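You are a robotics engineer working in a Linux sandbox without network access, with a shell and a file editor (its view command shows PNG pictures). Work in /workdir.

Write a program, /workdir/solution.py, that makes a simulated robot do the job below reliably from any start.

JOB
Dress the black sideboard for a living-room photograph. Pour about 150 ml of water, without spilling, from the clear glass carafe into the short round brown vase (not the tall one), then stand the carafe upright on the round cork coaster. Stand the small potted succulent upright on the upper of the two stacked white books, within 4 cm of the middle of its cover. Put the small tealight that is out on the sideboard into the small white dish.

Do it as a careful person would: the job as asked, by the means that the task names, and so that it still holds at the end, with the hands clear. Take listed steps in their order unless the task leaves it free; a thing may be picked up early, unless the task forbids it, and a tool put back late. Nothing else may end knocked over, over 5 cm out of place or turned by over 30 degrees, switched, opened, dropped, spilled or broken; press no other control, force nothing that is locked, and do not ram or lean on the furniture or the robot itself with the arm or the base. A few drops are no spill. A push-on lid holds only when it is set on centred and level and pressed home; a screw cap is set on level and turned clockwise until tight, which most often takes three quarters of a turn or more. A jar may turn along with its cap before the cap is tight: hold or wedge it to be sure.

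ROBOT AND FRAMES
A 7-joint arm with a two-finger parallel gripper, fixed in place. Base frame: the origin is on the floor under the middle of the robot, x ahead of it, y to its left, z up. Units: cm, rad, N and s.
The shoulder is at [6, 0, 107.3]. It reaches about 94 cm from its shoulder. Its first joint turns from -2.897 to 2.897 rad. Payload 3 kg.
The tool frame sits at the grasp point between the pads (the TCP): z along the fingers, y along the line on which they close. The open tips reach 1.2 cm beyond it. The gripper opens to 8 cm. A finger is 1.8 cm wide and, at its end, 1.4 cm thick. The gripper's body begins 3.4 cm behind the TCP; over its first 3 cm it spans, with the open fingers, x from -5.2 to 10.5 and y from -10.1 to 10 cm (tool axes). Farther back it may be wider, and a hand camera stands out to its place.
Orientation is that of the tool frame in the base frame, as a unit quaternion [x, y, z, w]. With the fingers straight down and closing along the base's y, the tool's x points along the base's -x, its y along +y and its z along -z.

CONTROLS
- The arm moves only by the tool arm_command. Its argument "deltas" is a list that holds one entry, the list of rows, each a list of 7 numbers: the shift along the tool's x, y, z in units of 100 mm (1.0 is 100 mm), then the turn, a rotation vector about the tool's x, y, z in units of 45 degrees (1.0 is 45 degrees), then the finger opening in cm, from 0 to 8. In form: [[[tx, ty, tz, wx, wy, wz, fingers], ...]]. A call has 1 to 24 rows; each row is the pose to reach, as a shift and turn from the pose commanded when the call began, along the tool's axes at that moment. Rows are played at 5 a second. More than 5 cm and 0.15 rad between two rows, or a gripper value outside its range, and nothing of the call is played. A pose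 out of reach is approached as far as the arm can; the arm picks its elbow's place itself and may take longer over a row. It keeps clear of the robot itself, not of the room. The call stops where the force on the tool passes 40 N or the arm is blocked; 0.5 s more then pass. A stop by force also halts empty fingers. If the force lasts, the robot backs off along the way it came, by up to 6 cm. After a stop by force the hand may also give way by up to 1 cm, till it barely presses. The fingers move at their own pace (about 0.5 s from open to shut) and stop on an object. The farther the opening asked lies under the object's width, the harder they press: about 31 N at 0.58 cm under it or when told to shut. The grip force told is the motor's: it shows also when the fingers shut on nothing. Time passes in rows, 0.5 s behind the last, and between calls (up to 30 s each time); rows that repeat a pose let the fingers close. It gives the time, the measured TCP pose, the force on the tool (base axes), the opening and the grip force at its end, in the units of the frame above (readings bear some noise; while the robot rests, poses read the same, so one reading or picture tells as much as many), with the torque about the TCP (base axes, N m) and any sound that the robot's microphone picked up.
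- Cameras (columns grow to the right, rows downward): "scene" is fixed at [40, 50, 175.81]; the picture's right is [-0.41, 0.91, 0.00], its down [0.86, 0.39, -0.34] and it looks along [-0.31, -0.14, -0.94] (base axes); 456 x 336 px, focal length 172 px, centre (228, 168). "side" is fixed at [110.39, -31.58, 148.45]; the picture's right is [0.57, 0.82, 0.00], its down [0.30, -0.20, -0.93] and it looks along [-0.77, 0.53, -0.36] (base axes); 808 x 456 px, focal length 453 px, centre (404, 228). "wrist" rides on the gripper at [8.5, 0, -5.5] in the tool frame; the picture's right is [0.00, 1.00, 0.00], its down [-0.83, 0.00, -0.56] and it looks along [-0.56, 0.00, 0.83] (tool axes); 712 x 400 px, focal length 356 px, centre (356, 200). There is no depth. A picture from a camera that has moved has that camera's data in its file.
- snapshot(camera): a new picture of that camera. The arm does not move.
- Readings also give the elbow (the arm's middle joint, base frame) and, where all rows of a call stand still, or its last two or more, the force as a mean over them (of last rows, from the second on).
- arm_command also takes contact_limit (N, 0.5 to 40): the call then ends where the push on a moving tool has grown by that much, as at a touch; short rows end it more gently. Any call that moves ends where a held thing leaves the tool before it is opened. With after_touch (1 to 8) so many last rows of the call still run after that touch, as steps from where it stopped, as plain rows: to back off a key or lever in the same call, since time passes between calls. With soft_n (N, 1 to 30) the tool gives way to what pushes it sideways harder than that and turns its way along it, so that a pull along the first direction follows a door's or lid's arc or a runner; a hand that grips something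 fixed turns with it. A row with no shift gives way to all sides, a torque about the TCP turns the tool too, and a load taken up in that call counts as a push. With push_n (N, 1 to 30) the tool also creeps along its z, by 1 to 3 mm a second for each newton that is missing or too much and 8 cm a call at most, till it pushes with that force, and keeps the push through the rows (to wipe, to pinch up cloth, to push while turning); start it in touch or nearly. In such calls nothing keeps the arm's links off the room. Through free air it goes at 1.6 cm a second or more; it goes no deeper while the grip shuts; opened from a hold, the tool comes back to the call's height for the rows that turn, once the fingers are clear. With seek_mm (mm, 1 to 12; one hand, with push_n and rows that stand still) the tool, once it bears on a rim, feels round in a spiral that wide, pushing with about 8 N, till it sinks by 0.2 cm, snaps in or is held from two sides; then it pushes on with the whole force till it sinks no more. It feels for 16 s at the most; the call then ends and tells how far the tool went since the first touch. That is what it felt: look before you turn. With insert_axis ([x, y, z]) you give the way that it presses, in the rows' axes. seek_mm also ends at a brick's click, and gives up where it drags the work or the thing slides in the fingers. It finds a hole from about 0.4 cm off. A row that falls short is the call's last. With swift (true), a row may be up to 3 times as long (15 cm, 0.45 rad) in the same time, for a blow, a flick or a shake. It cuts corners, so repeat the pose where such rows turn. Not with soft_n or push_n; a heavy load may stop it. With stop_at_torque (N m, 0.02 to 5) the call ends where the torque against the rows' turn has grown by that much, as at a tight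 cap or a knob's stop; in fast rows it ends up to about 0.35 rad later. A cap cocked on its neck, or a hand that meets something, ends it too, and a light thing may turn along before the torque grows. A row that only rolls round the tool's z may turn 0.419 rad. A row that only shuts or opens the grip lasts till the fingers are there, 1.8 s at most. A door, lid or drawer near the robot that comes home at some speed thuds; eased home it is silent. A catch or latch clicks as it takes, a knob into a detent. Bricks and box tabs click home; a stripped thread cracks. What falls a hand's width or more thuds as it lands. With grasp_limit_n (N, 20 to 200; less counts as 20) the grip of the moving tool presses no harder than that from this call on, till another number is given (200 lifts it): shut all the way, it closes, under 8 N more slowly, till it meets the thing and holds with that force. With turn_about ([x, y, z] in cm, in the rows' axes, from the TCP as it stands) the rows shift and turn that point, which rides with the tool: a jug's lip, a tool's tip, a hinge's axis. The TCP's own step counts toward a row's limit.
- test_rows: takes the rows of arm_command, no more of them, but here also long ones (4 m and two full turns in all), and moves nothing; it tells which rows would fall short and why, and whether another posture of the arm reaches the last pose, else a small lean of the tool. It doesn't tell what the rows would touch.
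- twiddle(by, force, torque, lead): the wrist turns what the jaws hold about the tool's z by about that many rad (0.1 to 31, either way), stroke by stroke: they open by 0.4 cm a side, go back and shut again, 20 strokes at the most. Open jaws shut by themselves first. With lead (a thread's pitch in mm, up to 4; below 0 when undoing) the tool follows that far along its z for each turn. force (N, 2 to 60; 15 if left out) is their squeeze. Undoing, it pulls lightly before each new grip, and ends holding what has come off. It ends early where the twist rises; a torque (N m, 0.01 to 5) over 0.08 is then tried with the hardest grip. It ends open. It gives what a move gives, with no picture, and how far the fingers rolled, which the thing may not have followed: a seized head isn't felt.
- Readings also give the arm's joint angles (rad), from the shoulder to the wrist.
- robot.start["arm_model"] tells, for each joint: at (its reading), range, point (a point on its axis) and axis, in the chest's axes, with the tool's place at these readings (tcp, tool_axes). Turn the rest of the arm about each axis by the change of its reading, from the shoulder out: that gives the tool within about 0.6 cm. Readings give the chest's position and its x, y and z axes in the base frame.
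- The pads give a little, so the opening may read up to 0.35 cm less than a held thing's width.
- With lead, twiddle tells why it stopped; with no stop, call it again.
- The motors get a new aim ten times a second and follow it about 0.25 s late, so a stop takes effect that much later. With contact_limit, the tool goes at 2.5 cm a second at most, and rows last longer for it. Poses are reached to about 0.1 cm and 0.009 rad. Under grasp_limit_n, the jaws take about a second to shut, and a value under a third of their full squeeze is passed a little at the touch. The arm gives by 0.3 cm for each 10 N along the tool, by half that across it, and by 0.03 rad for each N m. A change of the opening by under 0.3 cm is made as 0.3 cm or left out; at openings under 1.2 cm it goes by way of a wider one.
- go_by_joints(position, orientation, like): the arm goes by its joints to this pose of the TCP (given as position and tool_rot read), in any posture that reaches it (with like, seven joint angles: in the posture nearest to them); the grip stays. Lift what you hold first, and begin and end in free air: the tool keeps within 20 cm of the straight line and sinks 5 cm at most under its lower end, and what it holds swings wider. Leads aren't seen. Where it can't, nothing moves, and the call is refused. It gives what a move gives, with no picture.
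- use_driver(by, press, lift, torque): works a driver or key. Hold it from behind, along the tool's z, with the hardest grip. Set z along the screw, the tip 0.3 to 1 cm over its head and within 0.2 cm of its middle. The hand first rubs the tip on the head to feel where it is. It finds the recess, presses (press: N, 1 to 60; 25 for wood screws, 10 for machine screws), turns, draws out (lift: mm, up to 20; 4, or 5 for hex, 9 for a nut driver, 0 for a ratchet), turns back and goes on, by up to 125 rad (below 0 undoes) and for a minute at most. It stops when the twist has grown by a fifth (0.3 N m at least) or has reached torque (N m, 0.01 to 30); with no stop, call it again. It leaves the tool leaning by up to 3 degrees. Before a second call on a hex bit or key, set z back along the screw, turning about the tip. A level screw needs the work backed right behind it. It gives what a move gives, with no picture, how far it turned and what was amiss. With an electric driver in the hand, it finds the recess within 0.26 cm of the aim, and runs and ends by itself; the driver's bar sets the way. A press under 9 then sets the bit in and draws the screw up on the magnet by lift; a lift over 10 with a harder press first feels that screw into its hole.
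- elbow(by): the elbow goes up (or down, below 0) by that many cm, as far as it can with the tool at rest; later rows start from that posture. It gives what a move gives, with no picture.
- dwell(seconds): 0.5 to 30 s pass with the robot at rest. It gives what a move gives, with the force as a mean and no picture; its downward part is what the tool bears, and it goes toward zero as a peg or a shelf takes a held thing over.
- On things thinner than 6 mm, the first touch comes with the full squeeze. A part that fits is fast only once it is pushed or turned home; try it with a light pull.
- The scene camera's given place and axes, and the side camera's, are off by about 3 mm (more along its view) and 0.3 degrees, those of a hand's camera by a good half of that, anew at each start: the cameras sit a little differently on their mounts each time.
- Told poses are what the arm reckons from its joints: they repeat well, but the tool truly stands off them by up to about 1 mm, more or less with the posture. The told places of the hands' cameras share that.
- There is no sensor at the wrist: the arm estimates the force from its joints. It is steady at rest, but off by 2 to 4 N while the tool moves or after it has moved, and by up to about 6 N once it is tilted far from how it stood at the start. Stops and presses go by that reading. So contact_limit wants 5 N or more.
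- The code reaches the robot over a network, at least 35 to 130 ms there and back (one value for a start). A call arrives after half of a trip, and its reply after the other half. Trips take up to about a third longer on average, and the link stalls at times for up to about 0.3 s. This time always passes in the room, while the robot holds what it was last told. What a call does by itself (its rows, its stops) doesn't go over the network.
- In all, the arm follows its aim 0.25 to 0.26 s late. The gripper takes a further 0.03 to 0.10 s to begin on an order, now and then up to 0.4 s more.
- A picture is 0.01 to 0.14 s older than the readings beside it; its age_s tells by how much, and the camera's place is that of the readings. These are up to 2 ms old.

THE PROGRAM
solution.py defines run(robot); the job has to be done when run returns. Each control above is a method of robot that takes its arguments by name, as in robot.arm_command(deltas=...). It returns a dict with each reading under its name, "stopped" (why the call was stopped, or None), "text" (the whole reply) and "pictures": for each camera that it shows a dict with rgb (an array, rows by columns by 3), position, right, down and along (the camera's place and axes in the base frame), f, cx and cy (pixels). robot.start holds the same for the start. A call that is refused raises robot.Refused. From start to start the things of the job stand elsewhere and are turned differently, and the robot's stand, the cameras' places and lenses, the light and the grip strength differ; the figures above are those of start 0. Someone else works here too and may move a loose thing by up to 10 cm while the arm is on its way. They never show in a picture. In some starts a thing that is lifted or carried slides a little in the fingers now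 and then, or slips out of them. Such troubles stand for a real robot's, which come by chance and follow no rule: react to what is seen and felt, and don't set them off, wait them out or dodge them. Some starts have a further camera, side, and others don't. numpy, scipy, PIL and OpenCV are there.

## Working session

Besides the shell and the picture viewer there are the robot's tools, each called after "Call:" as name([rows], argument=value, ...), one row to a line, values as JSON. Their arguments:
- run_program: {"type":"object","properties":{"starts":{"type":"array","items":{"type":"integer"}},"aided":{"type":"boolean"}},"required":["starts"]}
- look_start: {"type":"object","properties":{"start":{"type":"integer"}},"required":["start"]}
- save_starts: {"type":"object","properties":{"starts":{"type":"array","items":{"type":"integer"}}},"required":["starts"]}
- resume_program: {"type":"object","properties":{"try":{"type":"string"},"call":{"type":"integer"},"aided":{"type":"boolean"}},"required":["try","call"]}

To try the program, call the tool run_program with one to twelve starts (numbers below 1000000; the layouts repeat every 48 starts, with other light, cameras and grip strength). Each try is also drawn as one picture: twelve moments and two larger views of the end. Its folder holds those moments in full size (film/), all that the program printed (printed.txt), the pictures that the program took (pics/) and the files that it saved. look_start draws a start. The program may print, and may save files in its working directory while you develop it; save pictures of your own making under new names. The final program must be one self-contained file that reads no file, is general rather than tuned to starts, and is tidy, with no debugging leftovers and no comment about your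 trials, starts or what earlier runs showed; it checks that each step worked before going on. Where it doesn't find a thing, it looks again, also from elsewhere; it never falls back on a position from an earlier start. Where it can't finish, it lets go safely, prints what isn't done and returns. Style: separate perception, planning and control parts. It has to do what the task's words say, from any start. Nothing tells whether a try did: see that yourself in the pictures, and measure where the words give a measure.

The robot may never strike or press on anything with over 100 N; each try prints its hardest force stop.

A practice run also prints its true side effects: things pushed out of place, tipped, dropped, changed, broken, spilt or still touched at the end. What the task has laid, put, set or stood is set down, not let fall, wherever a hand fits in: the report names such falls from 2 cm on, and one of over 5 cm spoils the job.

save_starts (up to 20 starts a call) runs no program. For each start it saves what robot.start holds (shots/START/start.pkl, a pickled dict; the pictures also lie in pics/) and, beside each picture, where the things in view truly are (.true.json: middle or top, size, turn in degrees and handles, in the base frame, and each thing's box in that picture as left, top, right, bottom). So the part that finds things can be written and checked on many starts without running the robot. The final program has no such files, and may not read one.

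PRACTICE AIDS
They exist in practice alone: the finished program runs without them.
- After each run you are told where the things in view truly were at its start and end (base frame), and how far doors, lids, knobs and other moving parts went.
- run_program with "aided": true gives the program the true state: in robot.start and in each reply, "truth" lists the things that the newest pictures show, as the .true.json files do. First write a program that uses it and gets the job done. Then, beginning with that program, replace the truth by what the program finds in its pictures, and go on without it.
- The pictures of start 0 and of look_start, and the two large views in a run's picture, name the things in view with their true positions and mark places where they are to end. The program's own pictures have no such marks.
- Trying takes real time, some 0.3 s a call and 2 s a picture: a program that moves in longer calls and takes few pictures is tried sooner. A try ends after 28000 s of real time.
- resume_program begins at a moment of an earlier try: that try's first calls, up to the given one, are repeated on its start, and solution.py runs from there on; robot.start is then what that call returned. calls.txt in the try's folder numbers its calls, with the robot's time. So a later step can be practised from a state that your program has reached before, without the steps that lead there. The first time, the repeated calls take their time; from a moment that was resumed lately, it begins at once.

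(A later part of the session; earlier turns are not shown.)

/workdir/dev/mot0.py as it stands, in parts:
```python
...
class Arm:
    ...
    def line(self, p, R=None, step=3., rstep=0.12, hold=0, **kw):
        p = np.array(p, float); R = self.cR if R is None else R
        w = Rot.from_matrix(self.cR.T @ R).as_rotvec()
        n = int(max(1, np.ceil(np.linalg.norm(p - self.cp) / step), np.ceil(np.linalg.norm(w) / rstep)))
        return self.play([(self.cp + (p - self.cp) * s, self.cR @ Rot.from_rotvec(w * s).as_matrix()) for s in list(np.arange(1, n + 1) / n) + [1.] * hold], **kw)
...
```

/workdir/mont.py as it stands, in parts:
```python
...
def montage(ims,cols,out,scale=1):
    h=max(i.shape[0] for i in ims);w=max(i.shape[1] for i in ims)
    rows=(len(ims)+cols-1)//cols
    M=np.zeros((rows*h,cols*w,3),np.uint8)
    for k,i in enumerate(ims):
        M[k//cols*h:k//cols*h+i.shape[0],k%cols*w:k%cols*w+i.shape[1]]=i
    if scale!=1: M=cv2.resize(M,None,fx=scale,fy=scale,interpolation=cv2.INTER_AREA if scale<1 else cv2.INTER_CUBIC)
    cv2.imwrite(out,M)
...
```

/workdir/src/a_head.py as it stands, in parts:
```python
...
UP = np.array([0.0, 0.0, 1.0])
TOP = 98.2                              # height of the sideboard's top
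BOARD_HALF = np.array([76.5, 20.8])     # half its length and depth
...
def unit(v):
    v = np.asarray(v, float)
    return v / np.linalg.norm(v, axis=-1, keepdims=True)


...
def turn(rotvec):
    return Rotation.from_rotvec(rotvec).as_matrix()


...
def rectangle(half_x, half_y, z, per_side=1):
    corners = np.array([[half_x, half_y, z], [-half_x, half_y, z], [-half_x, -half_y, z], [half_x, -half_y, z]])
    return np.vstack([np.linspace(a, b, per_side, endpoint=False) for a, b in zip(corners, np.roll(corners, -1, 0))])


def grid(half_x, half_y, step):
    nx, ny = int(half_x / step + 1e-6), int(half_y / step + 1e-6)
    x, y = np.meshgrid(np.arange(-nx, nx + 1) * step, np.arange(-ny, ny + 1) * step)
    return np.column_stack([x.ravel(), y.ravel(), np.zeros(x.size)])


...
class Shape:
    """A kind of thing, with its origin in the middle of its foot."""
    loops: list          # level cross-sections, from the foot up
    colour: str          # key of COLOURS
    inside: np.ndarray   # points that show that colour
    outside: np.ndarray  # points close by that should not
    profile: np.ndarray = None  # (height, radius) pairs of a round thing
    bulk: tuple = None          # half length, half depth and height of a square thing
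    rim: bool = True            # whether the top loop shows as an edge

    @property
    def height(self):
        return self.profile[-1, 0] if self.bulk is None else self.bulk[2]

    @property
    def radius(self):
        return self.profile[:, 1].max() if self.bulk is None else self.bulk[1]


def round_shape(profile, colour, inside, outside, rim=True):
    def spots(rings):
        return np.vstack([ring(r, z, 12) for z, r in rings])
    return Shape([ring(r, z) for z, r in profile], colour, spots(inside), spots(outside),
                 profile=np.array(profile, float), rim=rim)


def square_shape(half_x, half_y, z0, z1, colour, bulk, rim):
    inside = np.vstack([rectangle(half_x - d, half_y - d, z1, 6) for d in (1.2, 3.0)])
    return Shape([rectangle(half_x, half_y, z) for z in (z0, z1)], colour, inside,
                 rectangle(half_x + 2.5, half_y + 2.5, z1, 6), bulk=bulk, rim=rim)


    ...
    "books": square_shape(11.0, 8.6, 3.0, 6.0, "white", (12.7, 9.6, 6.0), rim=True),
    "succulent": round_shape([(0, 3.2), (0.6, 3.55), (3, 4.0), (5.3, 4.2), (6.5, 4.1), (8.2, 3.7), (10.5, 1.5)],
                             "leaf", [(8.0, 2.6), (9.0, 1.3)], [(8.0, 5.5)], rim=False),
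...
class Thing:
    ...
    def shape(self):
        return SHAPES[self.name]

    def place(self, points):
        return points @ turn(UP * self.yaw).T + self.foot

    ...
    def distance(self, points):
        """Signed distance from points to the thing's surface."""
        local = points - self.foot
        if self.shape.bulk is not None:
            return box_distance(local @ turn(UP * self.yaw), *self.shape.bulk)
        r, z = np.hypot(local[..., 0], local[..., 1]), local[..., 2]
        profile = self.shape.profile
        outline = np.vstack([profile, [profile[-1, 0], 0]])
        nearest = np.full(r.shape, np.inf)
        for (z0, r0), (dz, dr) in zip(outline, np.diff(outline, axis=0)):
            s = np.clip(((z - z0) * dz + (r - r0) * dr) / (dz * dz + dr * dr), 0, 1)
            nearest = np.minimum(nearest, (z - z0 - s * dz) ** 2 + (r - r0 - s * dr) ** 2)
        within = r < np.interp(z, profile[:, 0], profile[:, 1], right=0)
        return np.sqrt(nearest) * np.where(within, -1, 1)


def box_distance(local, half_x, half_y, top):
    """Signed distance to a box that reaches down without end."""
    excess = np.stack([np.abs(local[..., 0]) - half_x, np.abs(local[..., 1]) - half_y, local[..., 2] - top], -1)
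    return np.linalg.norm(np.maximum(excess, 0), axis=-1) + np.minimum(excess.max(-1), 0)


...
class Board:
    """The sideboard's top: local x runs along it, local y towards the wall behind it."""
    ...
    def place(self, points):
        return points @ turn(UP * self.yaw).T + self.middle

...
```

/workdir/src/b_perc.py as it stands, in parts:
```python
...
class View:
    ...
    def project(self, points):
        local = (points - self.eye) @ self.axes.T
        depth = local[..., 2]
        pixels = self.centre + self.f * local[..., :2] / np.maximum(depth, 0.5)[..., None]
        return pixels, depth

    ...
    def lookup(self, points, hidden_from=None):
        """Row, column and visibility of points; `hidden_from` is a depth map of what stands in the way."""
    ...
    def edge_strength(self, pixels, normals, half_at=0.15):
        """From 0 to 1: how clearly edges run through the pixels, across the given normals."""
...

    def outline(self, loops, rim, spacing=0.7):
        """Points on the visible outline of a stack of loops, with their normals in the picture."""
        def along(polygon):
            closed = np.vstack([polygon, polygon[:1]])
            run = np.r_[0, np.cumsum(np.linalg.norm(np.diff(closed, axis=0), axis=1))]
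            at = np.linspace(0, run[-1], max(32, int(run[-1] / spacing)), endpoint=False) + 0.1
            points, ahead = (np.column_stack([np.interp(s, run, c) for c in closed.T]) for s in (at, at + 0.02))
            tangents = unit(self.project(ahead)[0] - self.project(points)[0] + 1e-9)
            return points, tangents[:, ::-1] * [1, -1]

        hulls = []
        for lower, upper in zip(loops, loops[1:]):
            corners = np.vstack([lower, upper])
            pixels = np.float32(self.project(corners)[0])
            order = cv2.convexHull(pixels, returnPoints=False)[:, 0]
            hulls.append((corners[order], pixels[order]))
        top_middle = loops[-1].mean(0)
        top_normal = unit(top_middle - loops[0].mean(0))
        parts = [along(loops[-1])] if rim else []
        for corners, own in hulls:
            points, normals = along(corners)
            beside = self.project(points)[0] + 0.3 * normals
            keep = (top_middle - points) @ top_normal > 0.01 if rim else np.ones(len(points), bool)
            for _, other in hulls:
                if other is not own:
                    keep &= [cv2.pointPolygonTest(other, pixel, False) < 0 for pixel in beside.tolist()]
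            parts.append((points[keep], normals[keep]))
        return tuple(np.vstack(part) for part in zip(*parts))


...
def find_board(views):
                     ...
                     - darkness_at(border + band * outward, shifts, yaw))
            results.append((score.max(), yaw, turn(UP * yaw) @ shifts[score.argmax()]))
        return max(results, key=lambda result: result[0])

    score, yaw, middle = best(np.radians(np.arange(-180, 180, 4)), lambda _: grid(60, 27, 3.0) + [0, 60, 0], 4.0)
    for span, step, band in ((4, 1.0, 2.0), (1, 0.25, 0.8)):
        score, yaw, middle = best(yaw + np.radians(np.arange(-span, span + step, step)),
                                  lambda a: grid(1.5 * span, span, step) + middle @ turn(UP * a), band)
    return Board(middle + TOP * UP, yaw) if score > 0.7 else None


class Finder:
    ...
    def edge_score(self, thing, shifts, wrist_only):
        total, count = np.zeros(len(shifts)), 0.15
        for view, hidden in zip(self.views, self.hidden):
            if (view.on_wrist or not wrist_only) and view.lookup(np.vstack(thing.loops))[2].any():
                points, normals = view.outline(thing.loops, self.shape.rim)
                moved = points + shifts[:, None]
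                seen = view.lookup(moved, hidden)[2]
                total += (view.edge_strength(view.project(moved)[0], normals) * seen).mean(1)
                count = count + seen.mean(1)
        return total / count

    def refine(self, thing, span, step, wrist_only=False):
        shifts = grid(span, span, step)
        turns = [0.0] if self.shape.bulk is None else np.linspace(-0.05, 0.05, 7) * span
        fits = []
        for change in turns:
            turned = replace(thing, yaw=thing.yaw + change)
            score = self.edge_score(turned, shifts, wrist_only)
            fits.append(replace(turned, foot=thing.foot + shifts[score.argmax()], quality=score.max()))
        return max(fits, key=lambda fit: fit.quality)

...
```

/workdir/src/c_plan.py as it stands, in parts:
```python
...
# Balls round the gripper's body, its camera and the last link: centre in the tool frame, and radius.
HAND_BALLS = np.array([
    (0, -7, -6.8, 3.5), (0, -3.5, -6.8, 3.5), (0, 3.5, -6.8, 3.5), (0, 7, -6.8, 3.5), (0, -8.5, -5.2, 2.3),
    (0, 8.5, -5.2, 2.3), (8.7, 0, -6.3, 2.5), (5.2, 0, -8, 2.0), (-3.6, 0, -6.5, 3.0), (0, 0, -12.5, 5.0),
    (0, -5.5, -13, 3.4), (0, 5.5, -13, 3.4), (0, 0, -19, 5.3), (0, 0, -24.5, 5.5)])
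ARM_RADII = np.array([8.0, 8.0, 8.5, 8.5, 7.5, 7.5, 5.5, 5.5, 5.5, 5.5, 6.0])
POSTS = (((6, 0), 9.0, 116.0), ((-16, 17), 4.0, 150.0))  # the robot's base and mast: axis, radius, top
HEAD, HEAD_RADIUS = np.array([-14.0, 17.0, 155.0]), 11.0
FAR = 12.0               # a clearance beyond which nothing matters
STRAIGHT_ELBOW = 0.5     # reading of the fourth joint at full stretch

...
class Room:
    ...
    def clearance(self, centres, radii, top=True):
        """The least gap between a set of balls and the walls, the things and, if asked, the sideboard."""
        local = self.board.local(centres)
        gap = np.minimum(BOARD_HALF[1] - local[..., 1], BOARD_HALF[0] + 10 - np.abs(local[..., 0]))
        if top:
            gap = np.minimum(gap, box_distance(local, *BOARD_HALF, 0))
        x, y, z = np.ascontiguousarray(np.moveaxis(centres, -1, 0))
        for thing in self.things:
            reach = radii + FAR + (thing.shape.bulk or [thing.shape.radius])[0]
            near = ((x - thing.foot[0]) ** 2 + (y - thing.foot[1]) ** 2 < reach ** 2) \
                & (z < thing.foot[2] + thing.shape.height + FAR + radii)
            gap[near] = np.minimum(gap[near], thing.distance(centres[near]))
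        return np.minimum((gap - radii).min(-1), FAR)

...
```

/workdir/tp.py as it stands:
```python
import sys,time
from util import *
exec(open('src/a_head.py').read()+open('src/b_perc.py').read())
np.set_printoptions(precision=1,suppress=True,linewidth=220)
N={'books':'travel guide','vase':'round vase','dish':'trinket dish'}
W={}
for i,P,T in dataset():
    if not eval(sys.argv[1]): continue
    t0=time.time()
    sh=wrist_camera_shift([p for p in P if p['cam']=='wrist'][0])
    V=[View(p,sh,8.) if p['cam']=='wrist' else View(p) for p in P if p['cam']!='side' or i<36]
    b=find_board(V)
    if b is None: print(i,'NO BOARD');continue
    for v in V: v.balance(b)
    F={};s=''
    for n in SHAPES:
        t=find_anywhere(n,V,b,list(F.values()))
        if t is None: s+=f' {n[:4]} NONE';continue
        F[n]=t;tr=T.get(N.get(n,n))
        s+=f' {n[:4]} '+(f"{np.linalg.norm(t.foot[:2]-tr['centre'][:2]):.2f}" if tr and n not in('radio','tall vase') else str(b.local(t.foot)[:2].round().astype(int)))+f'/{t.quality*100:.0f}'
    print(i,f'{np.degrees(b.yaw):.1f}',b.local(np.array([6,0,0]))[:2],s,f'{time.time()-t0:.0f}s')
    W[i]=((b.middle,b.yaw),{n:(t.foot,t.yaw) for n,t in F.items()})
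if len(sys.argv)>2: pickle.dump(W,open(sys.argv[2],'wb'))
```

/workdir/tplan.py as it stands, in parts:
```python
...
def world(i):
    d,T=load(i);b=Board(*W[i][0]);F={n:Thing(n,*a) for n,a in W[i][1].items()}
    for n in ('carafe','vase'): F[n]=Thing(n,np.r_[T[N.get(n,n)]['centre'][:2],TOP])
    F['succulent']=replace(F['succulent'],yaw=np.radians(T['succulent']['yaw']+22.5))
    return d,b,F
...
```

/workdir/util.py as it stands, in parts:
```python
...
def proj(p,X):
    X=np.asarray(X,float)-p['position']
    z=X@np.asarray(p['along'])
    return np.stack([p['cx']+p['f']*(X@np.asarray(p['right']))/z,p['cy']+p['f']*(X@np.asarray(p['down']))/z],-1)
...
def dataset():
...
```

View /workdir/v/a.jpg

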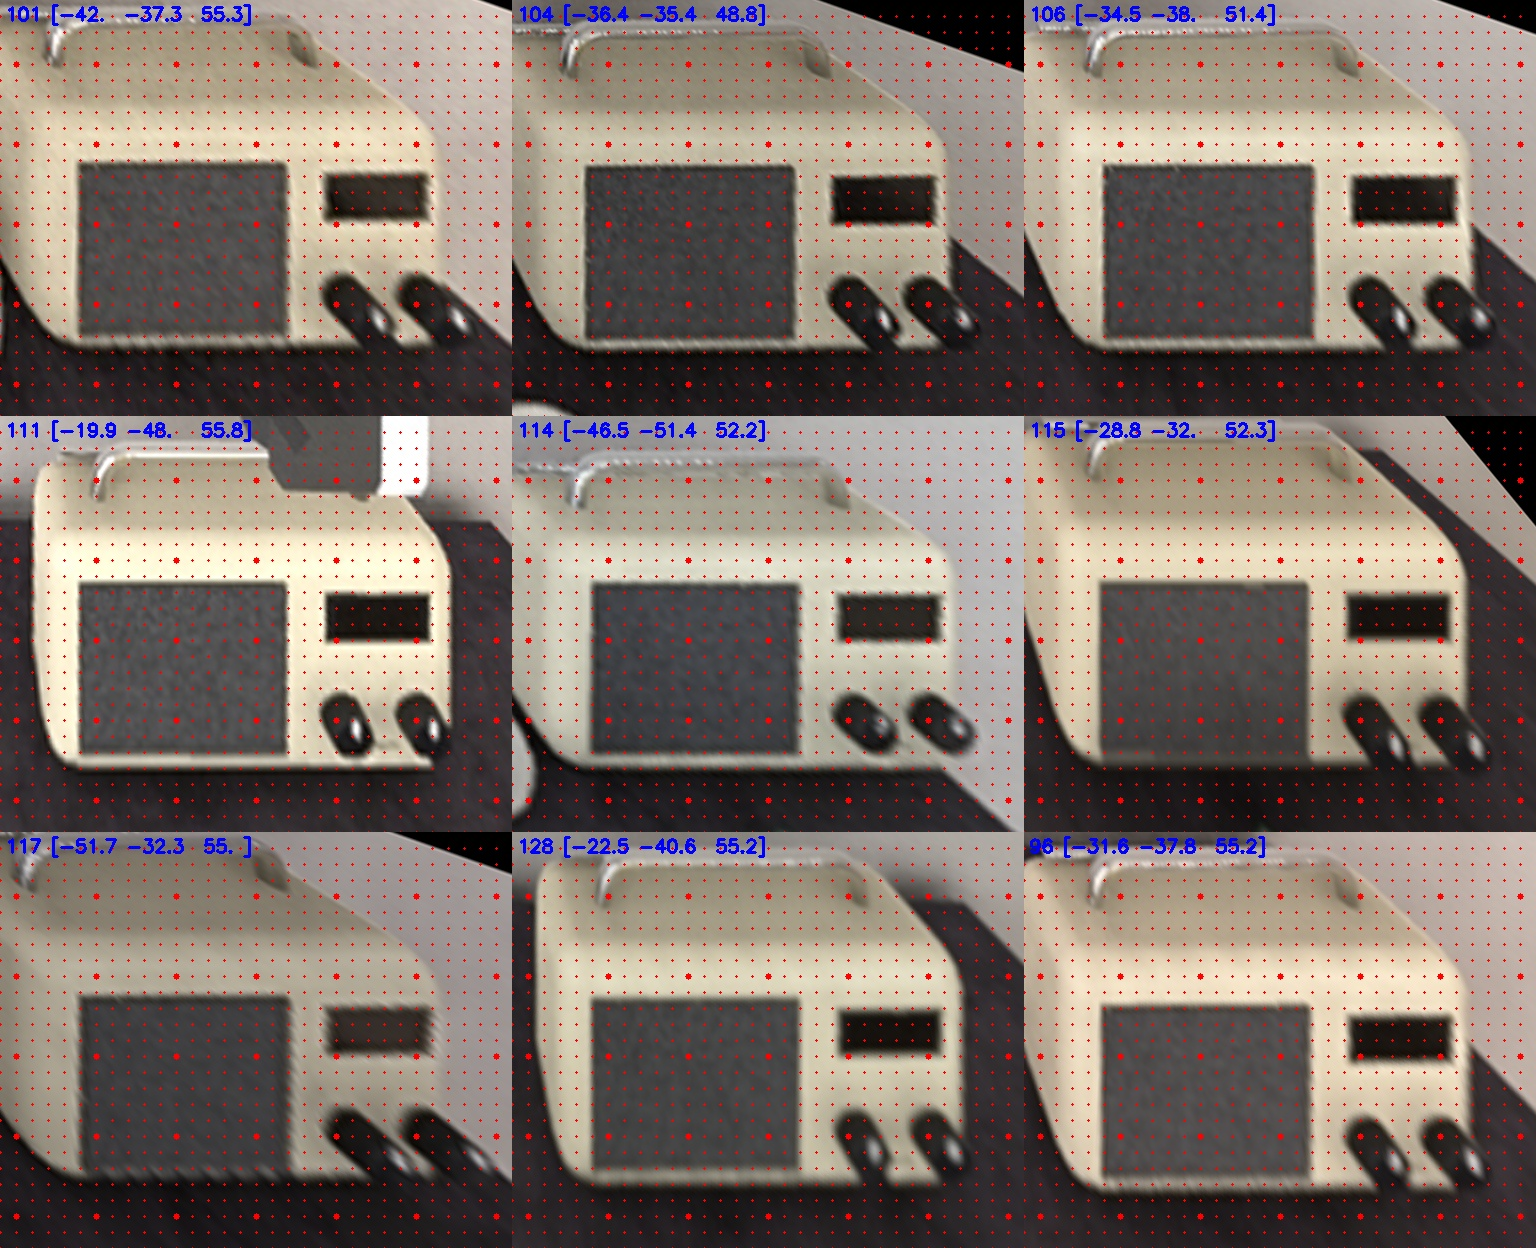

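```bash
cd /workdir && python3 - <<'E'
import re
def sub(f,a,b):
    s=open(f).read(); assert s.count(a)==1,(f,a,s.count(a)); open(f,'w').write(s.replace(a,b))
def between(f,a,b,new):
    s=open(f).read(); i=s.index(a); j=s.index(b,i); open(f,'w').write(s[:i]+new+s[j:])
open('ed.py','w').write('''def sub(f,a,b):
    s=open(f).read(); assert s.count(a)==1,(f,a,s.count(a)); open(f,'w').write(s.replace(a,b))
def between(f,a,b,new):
    s=open(f).read(); i=s.index(a); j=s.index(b,i) if b else len(s); open(f,'w').write(s[:i]+new+s[j:])
A,B,C,D='src/a_head.py','src/b_perc.py','src/c_plan.py','src/d_ctrl.py'
''')
A,B,C='src/a_head.py','src/b_perc.py','src/c_plan.py'
between(A,'    profile: np.ndarray = None','def round_shape','''    profile: np.ndarray = None  # (height, radius) pairs of a round thing
    boxes: tuple = ()    # parts of a square thing: middle x and y, half length, half depth, height
    rim: bool = True     # whether the top loop shows as an edge
    panels: tuple = ()   # sharp outlines on the front, which stand in for a soft silhouette

    @property
    def height(self):
        return max(box[4] for box in self.boxes) if self.boxes else self.profile[-1, 0]

    @property
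    def radius(self):
        return self.boxes[0][3] if self.boxes else self.profile[:, 1].max()

    @property
    def reach(self):
        return np.hypot(*self.boxes[0][2:4]) if self.boxes else self.radius


''')
between(A,'def square_shape','    "succulent": round','''def square_shape(half_x, half_y, z0, z1, colour, **details):
    inside = np.vstack([rectangle(half_x - d, half_y - d, z1, 6) for d in (1.2, 3.0)])
    return Shape([rectangle(half_x, half_y, z) for z in (z0, z1)], colour, inside,
                 rectangle(half_x + 2.5, half_y + 2.5, z1, 6), **details)


def panel(x0, x1, y, z0, z1):
    return np.array([[x0, y, z0], [x1, y, z0], [x1, y, z1], [x0, y, z1]])


SHAPES = {
    "radio": square_shape(12.8, 4.0, 0.8, 15.3, "cream",
                          boxes=((0, 0, 13, 4.3, 15.8), (0, 1, 10, 2, 19.2), (7.7, -5, 3.8, 0.9, 6.8)),
                          panels=(panel(-11.1, 2.0, -4.3, 2.8, 13.6), panel(4.2, 10.7, -4.3, 10.0, 12.9))),
    "books": square_shape(11.0, 8.6, 3.0, 6.0, "white", boxes=((0, 0, 11.2, 8.8, 6.0), (0, 0, 12.7, 9.8, 3.0))),
''')
sub(A,'''        if self.shape.bulk is not None:
            return box_distance(local @ turn(UP * self.yaw), *self.shape.bulk)
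''','''        if self.shape.boxes:
            local = local @ turn(UP * self.yaw)
            return np.min([box_distance(local - [x, y, 0], *size) for x, y, *size in self.shape.boxes], axis=0)
''')
between(B,'    def outline(self','        hulls = []','''    def trace(self, polygon, spacing=0.7):
        """Points along a closed polygon, with their normals in the picture."""
        closed = np.vstack([polygon, polygon[:1]])
        run = np.r_[0, np.cumsum(np.linalg.norm(np.diff(closed, axis=0), axis=1))]
        at = np.linspace(0, run[-1], max(32, int(run[-1] / spacing)), endpoint=False) + 0.1
        points, ahead = (np.column_stack([np.interp(s, run, c) for c in closed.T]) for s in (at, at + 0.02))
        tangents = unit(self.project(ahead)[0] - self.project(points)[0] + 1e-9)
        return points, tangents[:, ::-1] * [1, -1]

    def outline(self, thing):
        """The same along the edges that a thing shows to this camera."""
        if thing.shape.panels:
            parts = [self.trace(thing.place(corners)) for corners in thing.shape.panels]
            return tuple(np.vstack(part) for part in zip(*parts))
        loops, rim = thing.loops, thing.shape.rim
''')
s=open(B).read()
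s=s.replace('[along(loops[-1])]','[self.trace(loops[-1])]').replace('= along(corners)','= self.trace(corners)').replace('view.outline(thing.loops, self.shape.rim)','view.outline(thing)')
s=s.replace('''        top_middle = loops[-1].mean(0)
        top_normal = unit(top_middle - loops[0].mean(0))
''','').replace('keep = (top_middle - points) @ top_normal > 0.01 if rim','keep = points[:, 2] < loops[-1][0, 2] - 0.01 if rim')
s=s.replace('turns = [0.0] if self.shape.bulk is None else np.linspace(-0.05, 0.05, 7) * span','turns = np.linspace(-0.05, 0.05, 7) * span if self.shape.boxes else [0.0]').replace('shape.bulk','shape.boxes')
s=re.sub(r'        self.debug = .*\n','',s)
s=s.replace('''    return Board(middle + TOP * UP, yaw) if score > 0.7 else None
''','''    return sharpen_board(Board(middle + TOP * UP, yaw), views) if score > 0.7 else None


def sharpen_board(board, views):
    """Move the sideboard's back and ends onto the edges that the wrist camera shows."""
    shifts, fits = grid(1.2, 1.2, 0.15), []
    for yaw in board.yaw + np.radians(np.arange(-1.2, 1.3, 0.15)):
        turned = replace(board, yaw=yaw)
        score = -np.linalg.norm(shifts, axis=1) - 50 * abs(yaw - board.yaw)
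        for view in (view for view in views if view.on_wrist):
            points, normals = view.trace(turned.place(rectangle(*BOARD_HALF, 0)), 1.5)
            moved, behind_front = points + shifts[:, None], turned.local(points)[:, 1] > 1 - BOARD_HALF[1]
            strength = view.edge_strength(view.project(moved)[0], normals, half_at=1.0)
            score += (strength * view.lookup(moved)[2] * behind_front).sum(1)
        fits.append((score.max(), replace(turned, middle=board.middle + shifts[score.argmax()])))
    return max(fits, key=lambda fit: fit[0])[1]
''')
open(B,'w').write(s)

between(C,'HAND_BALLS = ','ARM_RADII','''HAND_BALLS = np.array(
    [(0, y, -8.0, 3.0) for y in np.linspace(-7.4, 7.4, 6)]
    + [(0, y, -5.3, 2.2) for y in np.linspace(-8.2, 8.2, 6)]
    + [(a * x, b * y, z, radius) for a in (-1, 1) for b in (-1, 1)
       for x, y, z, radius in ((1.9, 9.2, -9.5, 1.2), (1.1, 9.2, -4.6, 1.2), (1.8, 7.0, -12.3, 2.1))]
    + [(-4.2, y, z, 1.4) for y in (-1.2, 1.2) for z in (-5.6, -7.2)]
    + [(9.2, -0.9, -6.6, 1.9), (9.2, 0.9, -6.6, 1.9), (5.5, 0, -8.3, 1.5)]
    + [(0, 0, z, 4.7) for z in (-12.5, -15.5, -19, -22, -25)])
''')
sub(C,'gap = np.minimum(BOARD_HALF[1] - local[..., 1], BOARD_HALF[0] + 10','gap = np.minimum(BOARD_HALF[1] + 0.3 - local[..., 1], BOARD_HALF[0] + 12')
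sub(C,'(thing.shape.bulk or [thing.shape.radius])[0]','thing.shape.reach')
E
sed -i "s/if tr and n not in('radio','tall vase') else/if tr else/; s/+f'\/{t.quality\*100:.0f}'/+f'\/{t.quality*100:.0f}'+(f' {np.degrees(t.yaw):.1f}' if n=='radio' else '')/" tp.py
export OMP_NUM_THREADS=1 OPENBLAS_NUM_THREADS=1; (python3 tp.py "i<36" w36.pkl > v/tp36.txt 2>&1 &) ; python3 tp.py "i>50" w12.pkl; sleep 50; cut -c1-50 v/tp36.txt
```

```text
101 -45.0 [ 19.9 -56.7]  radi 0.28/84 -45.0 book 0.16/75 succ 0.33/73 vase 0.18/52 tall [-57  -6]/45 cara 0.12/71 dish 0.18/91 coas 0.21/86 teal 0.14/89 10s
104 -44.8 [ 19.6 -55. ]  radi 0.29/84 -45.0 book 0.03/74 succ 0.19/67 vase 0.23/56 tall [-61   2]/42 cara 0.11/69 dish 0.20/90 coas 0.21/80 teal 0.09/89 10s
106 -45.1 [ 19.7 -59.9]  radi 0.15/83 -44.7 book 0.05/76 succ 0.18/72 vase 0.52/60 tall [-61   1]/48 cara 0.10/70 dish 0.16/90 coas 0.16/84 teal 0.12/89 10s
111 -90.0 [ 10.6 -58.1]  radi 0.07/84 -90.0 book 0.07/70 succ 0.08/67 vase 0.24/65 tall [-69  -3]/56 cara 0.13/72 dish 0.13/88 coas 0.11/80 teal 0.10/90 10s
114 -44.9 [ 20.2 -60.1]  radi 0.14/82 -44.6 book 0.28/76 succ 0.19/68 vase 0.40/61 tall 0.11/46 cara 0.21/74 dish 0.09/88 coas 0.14/78 teal 0.20/89 9s
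115 -89.9 [ 10.5 -53.4]  radi 0.08/80 -89.9 book 0.23/71 succ 0.11/66 vase 0.73/56 tall [-70  -3]/48 cara 0.29/71 dish 0.14/89 coas 0.07/78 teal 0.17/88 9s
117 -45.0 [  9.7 -50.2]  radi 0.08/81 -45.1 book 0.19/72 succ 0.09/69 vase 0.31/62 tall [-57  -3]/50 cara 0.14/65 dish 0.09/88 coas 0.12/81 teal 0.14/88 10s
120 -45.0 [ 10.1 -60. ]  radi [64  5]/80 -44.2 book 0.12/78 succ 0.20/62 vase 0.32/62 tall [-50  -3]/50 cara 0.10/66 dish 0.09/88 coas 0.02/84 teal 0.03/84 10s
128 -90.0 [ 10.5 -53.3]  radi 0.12/78 -89.5 book 0.12/72 succ 0.01/70 vase 0.62/58 tall [-70  -3]/47 cara 0.02/68 dish 0.02/88 coas 0.06/79 teal 0.18/86 11s
131 -90.4 [ 11.  -53.2]  radi 0.74/68 -93.4 book 0.13/66 succ 0.43/66 vase 0.17/47 tall [-47  -4]/48 cara 0.25/68 dish 0.34/88 coas 0.24/81 teal 0.23/88 11s
96 -44.9 [ 10.4 -55. ]  radi 0.31/81 -45.6 book 0.12/72 succ 0.28/67 vase 0.42/56 tall [-61  -8]/49 cara 0.08/68 dish 0.19/88 coas 0.20/80 teal 0.10/87 9s
97 -89.9 [ 10.7 -48.6]  radi 0.22/83 -89.9 book 0.24/76 succ 0.09/70 vase 0.23/55 tall [-66  -3]/45 cara 0.17/62 dish 0.21/90 coas 0.16/81 teal 0.20/88 9s
0 -46.5 [ 11.  -55.9]  radi [52  0]/68 -44.1 book 
1 -90.1 [ 10.6 -48.4]  radi [49  5]/77 -89.5 book 
2 -46.0 [ 11.1 -61.3]  radi [52 11]/73 -43.7 book 
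3 -45.0 [ 19.7 -61.7]  radi [57  3]/78 -44.6 book 
4 -44.8 [ 14.7 -56.5]  radi [67  3]/76 -45.1 book 
5 -45.4 [ 20.3 -56.6]  radi [57  4]/60 -42.7 book 
6 -90.0 [ 15.8 -54.3]  radi [54  8]/77 -89.7 book 
7 -44.9 [  9.5 -55.2]  radi [56  5]/80 -42.7 book 
8 -45.0 [ 20.4 -55. ]  radi [54 11]/76 -45.3 book 
9 -45.3 [  0.1 -51.8]  radi [47  3]/75 -44.7 book 
10 -45.1 [ 19.7 -61.5]  radi [54  7]/76 -45.3 book
11 -44.5 [  9.1 -51.4]  radi [46  3]/58 -44.7 book
12 -89.5 [  5.9 -49.5]  radi [44  3]/77 -89.9 book
13 -90.6 [ 14.4 -53.9]  radi [46  4]/73 -90.1 book
14 -89.8 [ 15.6 -53.4]  radi [46  5]/77 -89.8 book
15 NO BOARD
16 -90.0 [ 11.4 -48.7]  radi [46  4]/77 -90.0 book
17 -45.0 [ 15.  -60.3]  radi [66  5]/75 -45.4 book
18 -44.9 [ 20.4 -61.6]  radi [64  3]/73 -44.9 book
19 -89.0 [  8.3 -54.3]  radi [43  3]/75 -89.9 book
20 -45.0 [ 15.6 -55. ]  radi [68  5]/61 -43.9 book
21 -44.8 [  9.9 -51.9]  radi [58  3]/72 -44.9 book
22 -89.6 [ 15.2 -55. ]  radi [54 11]/78 -89.5 book
23 -45.6 [ 15.5 -54.6]  radi [53 11]/76 -45.2 book
24 -44.9 [  9.2 -59.6]  radi [64  5]/74 -45.5 book
25 -89.5 [  5.1 -50.2]  radi [49  3]/78 -89.8 book
26 -46.0 [ 16.1 -54.7]  radi [63  6]/76 -44.6 book
27 -44.3 [ 14.5 -56.6]  radi [65  3]/73 -44.6 book
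28 -44.9 [ 10.1 -51.5]  radi 0.18/72 -45.0 book 0.
29 -45.1 [-10.  -51.6]  radi [43  3]/71 -45.2 book
30 -45.0 [ 10.  -51.4]  radi [54  6]/73 -44.8 book
31 -44.8 [ 14.4 -56.5]  radi [62  4]/58 -43.0 book
32 -90.0 [ 10.4 -52.9]  radi [45  5]/75 -90.8 book
33 -90.2 [ 11.5 -54.2]  radi [64  4]/52 -85.3 book
34 -45.0 [ 15.4 -61.5]  radi [68  2]/72 -45.9 book
35 -90.0 [ 12.7 -54.2]  radi [70  4]/66 -93.2 book
```

```bash
cd /workdir && cat > t6.py <<'E'
from tplan import *
D=dataset();obs=[];ims=[]
for i,P,T in D:
    if i>50:
        d,b,F=world(i%48)
        for p in P:
            e=b.local(p['position'])
            s=8;y,z=np.meshgrid(np.arange(15*s,31*s)/s,np.arange(22*s,8*s,-1)/s)
            X=b.place(np.stack([0*y-91,y,z],-1));q=proj(p,X).astype(np.float32)-.5;h,w=p['rgb'].shape[:2]
            if q.min()<0 or q[...,0].max()>w-1 or q[...,1].max()>h-1 or ((X-p['position'])@p['along']).min()<1: continue
            im=cv2.remap(np.ascontiguousarray(p['rgb'][...,::-1]),q[...,0],q[...,1],cv2.INTER_CUBIC)
            g=np.median(im[:50].astype(float),0);c=np.log(g[:,2]/g[:,0]);k=np.argmin(np.gradient(cv2.GaussianBlur(c[None],(0,0),3)[0]));obs.append((*e[:2],15+k/s))
        p=P[-5]
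        s=10;x,y=np.meshgrid(np.arange(10*s,30*s)/s,np.arange(25*s,-25*s,-1)/s)
        q=proj(p,b.place(np.stack([x,y,0*x],-1))).astype(np.float32)-.5
        im=cv2.remap(np.ascontiguousarray(p['rgb'][...,::-1]),q[...,0],q[...,1],cv2.INTER_CUBIC);im=np.uint8(np.clip(im*2.,0,255))
        for yy in (20.8,-20.8): cv2.line(im,(0,int((25-yy)*s)),(40,int((25-yy)*s)),(0,0,255))
        ims.append(im)
o=np.array(obs);sl=(o[:,2]-o[:,1])/(-91-o[:,0])
for a in np.argsort(sl): print(round(sl[a],2),o[a,2],end=' | ')
montage(ims[:8],8,'v/a.jpg')
E
python3 t6.py
```

```text
-1.06 24.5 | -0.88 27.125 | -0.79 24.125 | -0.62 23.75 | -0.58 22.875 | -0.48 23.75 | -0.47 23.75 | -0.47 23.875 | -0.46 23.0 | -0.46 23.375 | -0.45 23.75 | -0.44 24.0 | -0.38 21.75 | -0.38 24.0 | -0.33 23.625 | -0.31 23.5 | -0.25 22.0 | -0.25 22.375 | -0.17 23.75 | -0.13 23.5 | -0.12 22.5 | 
```

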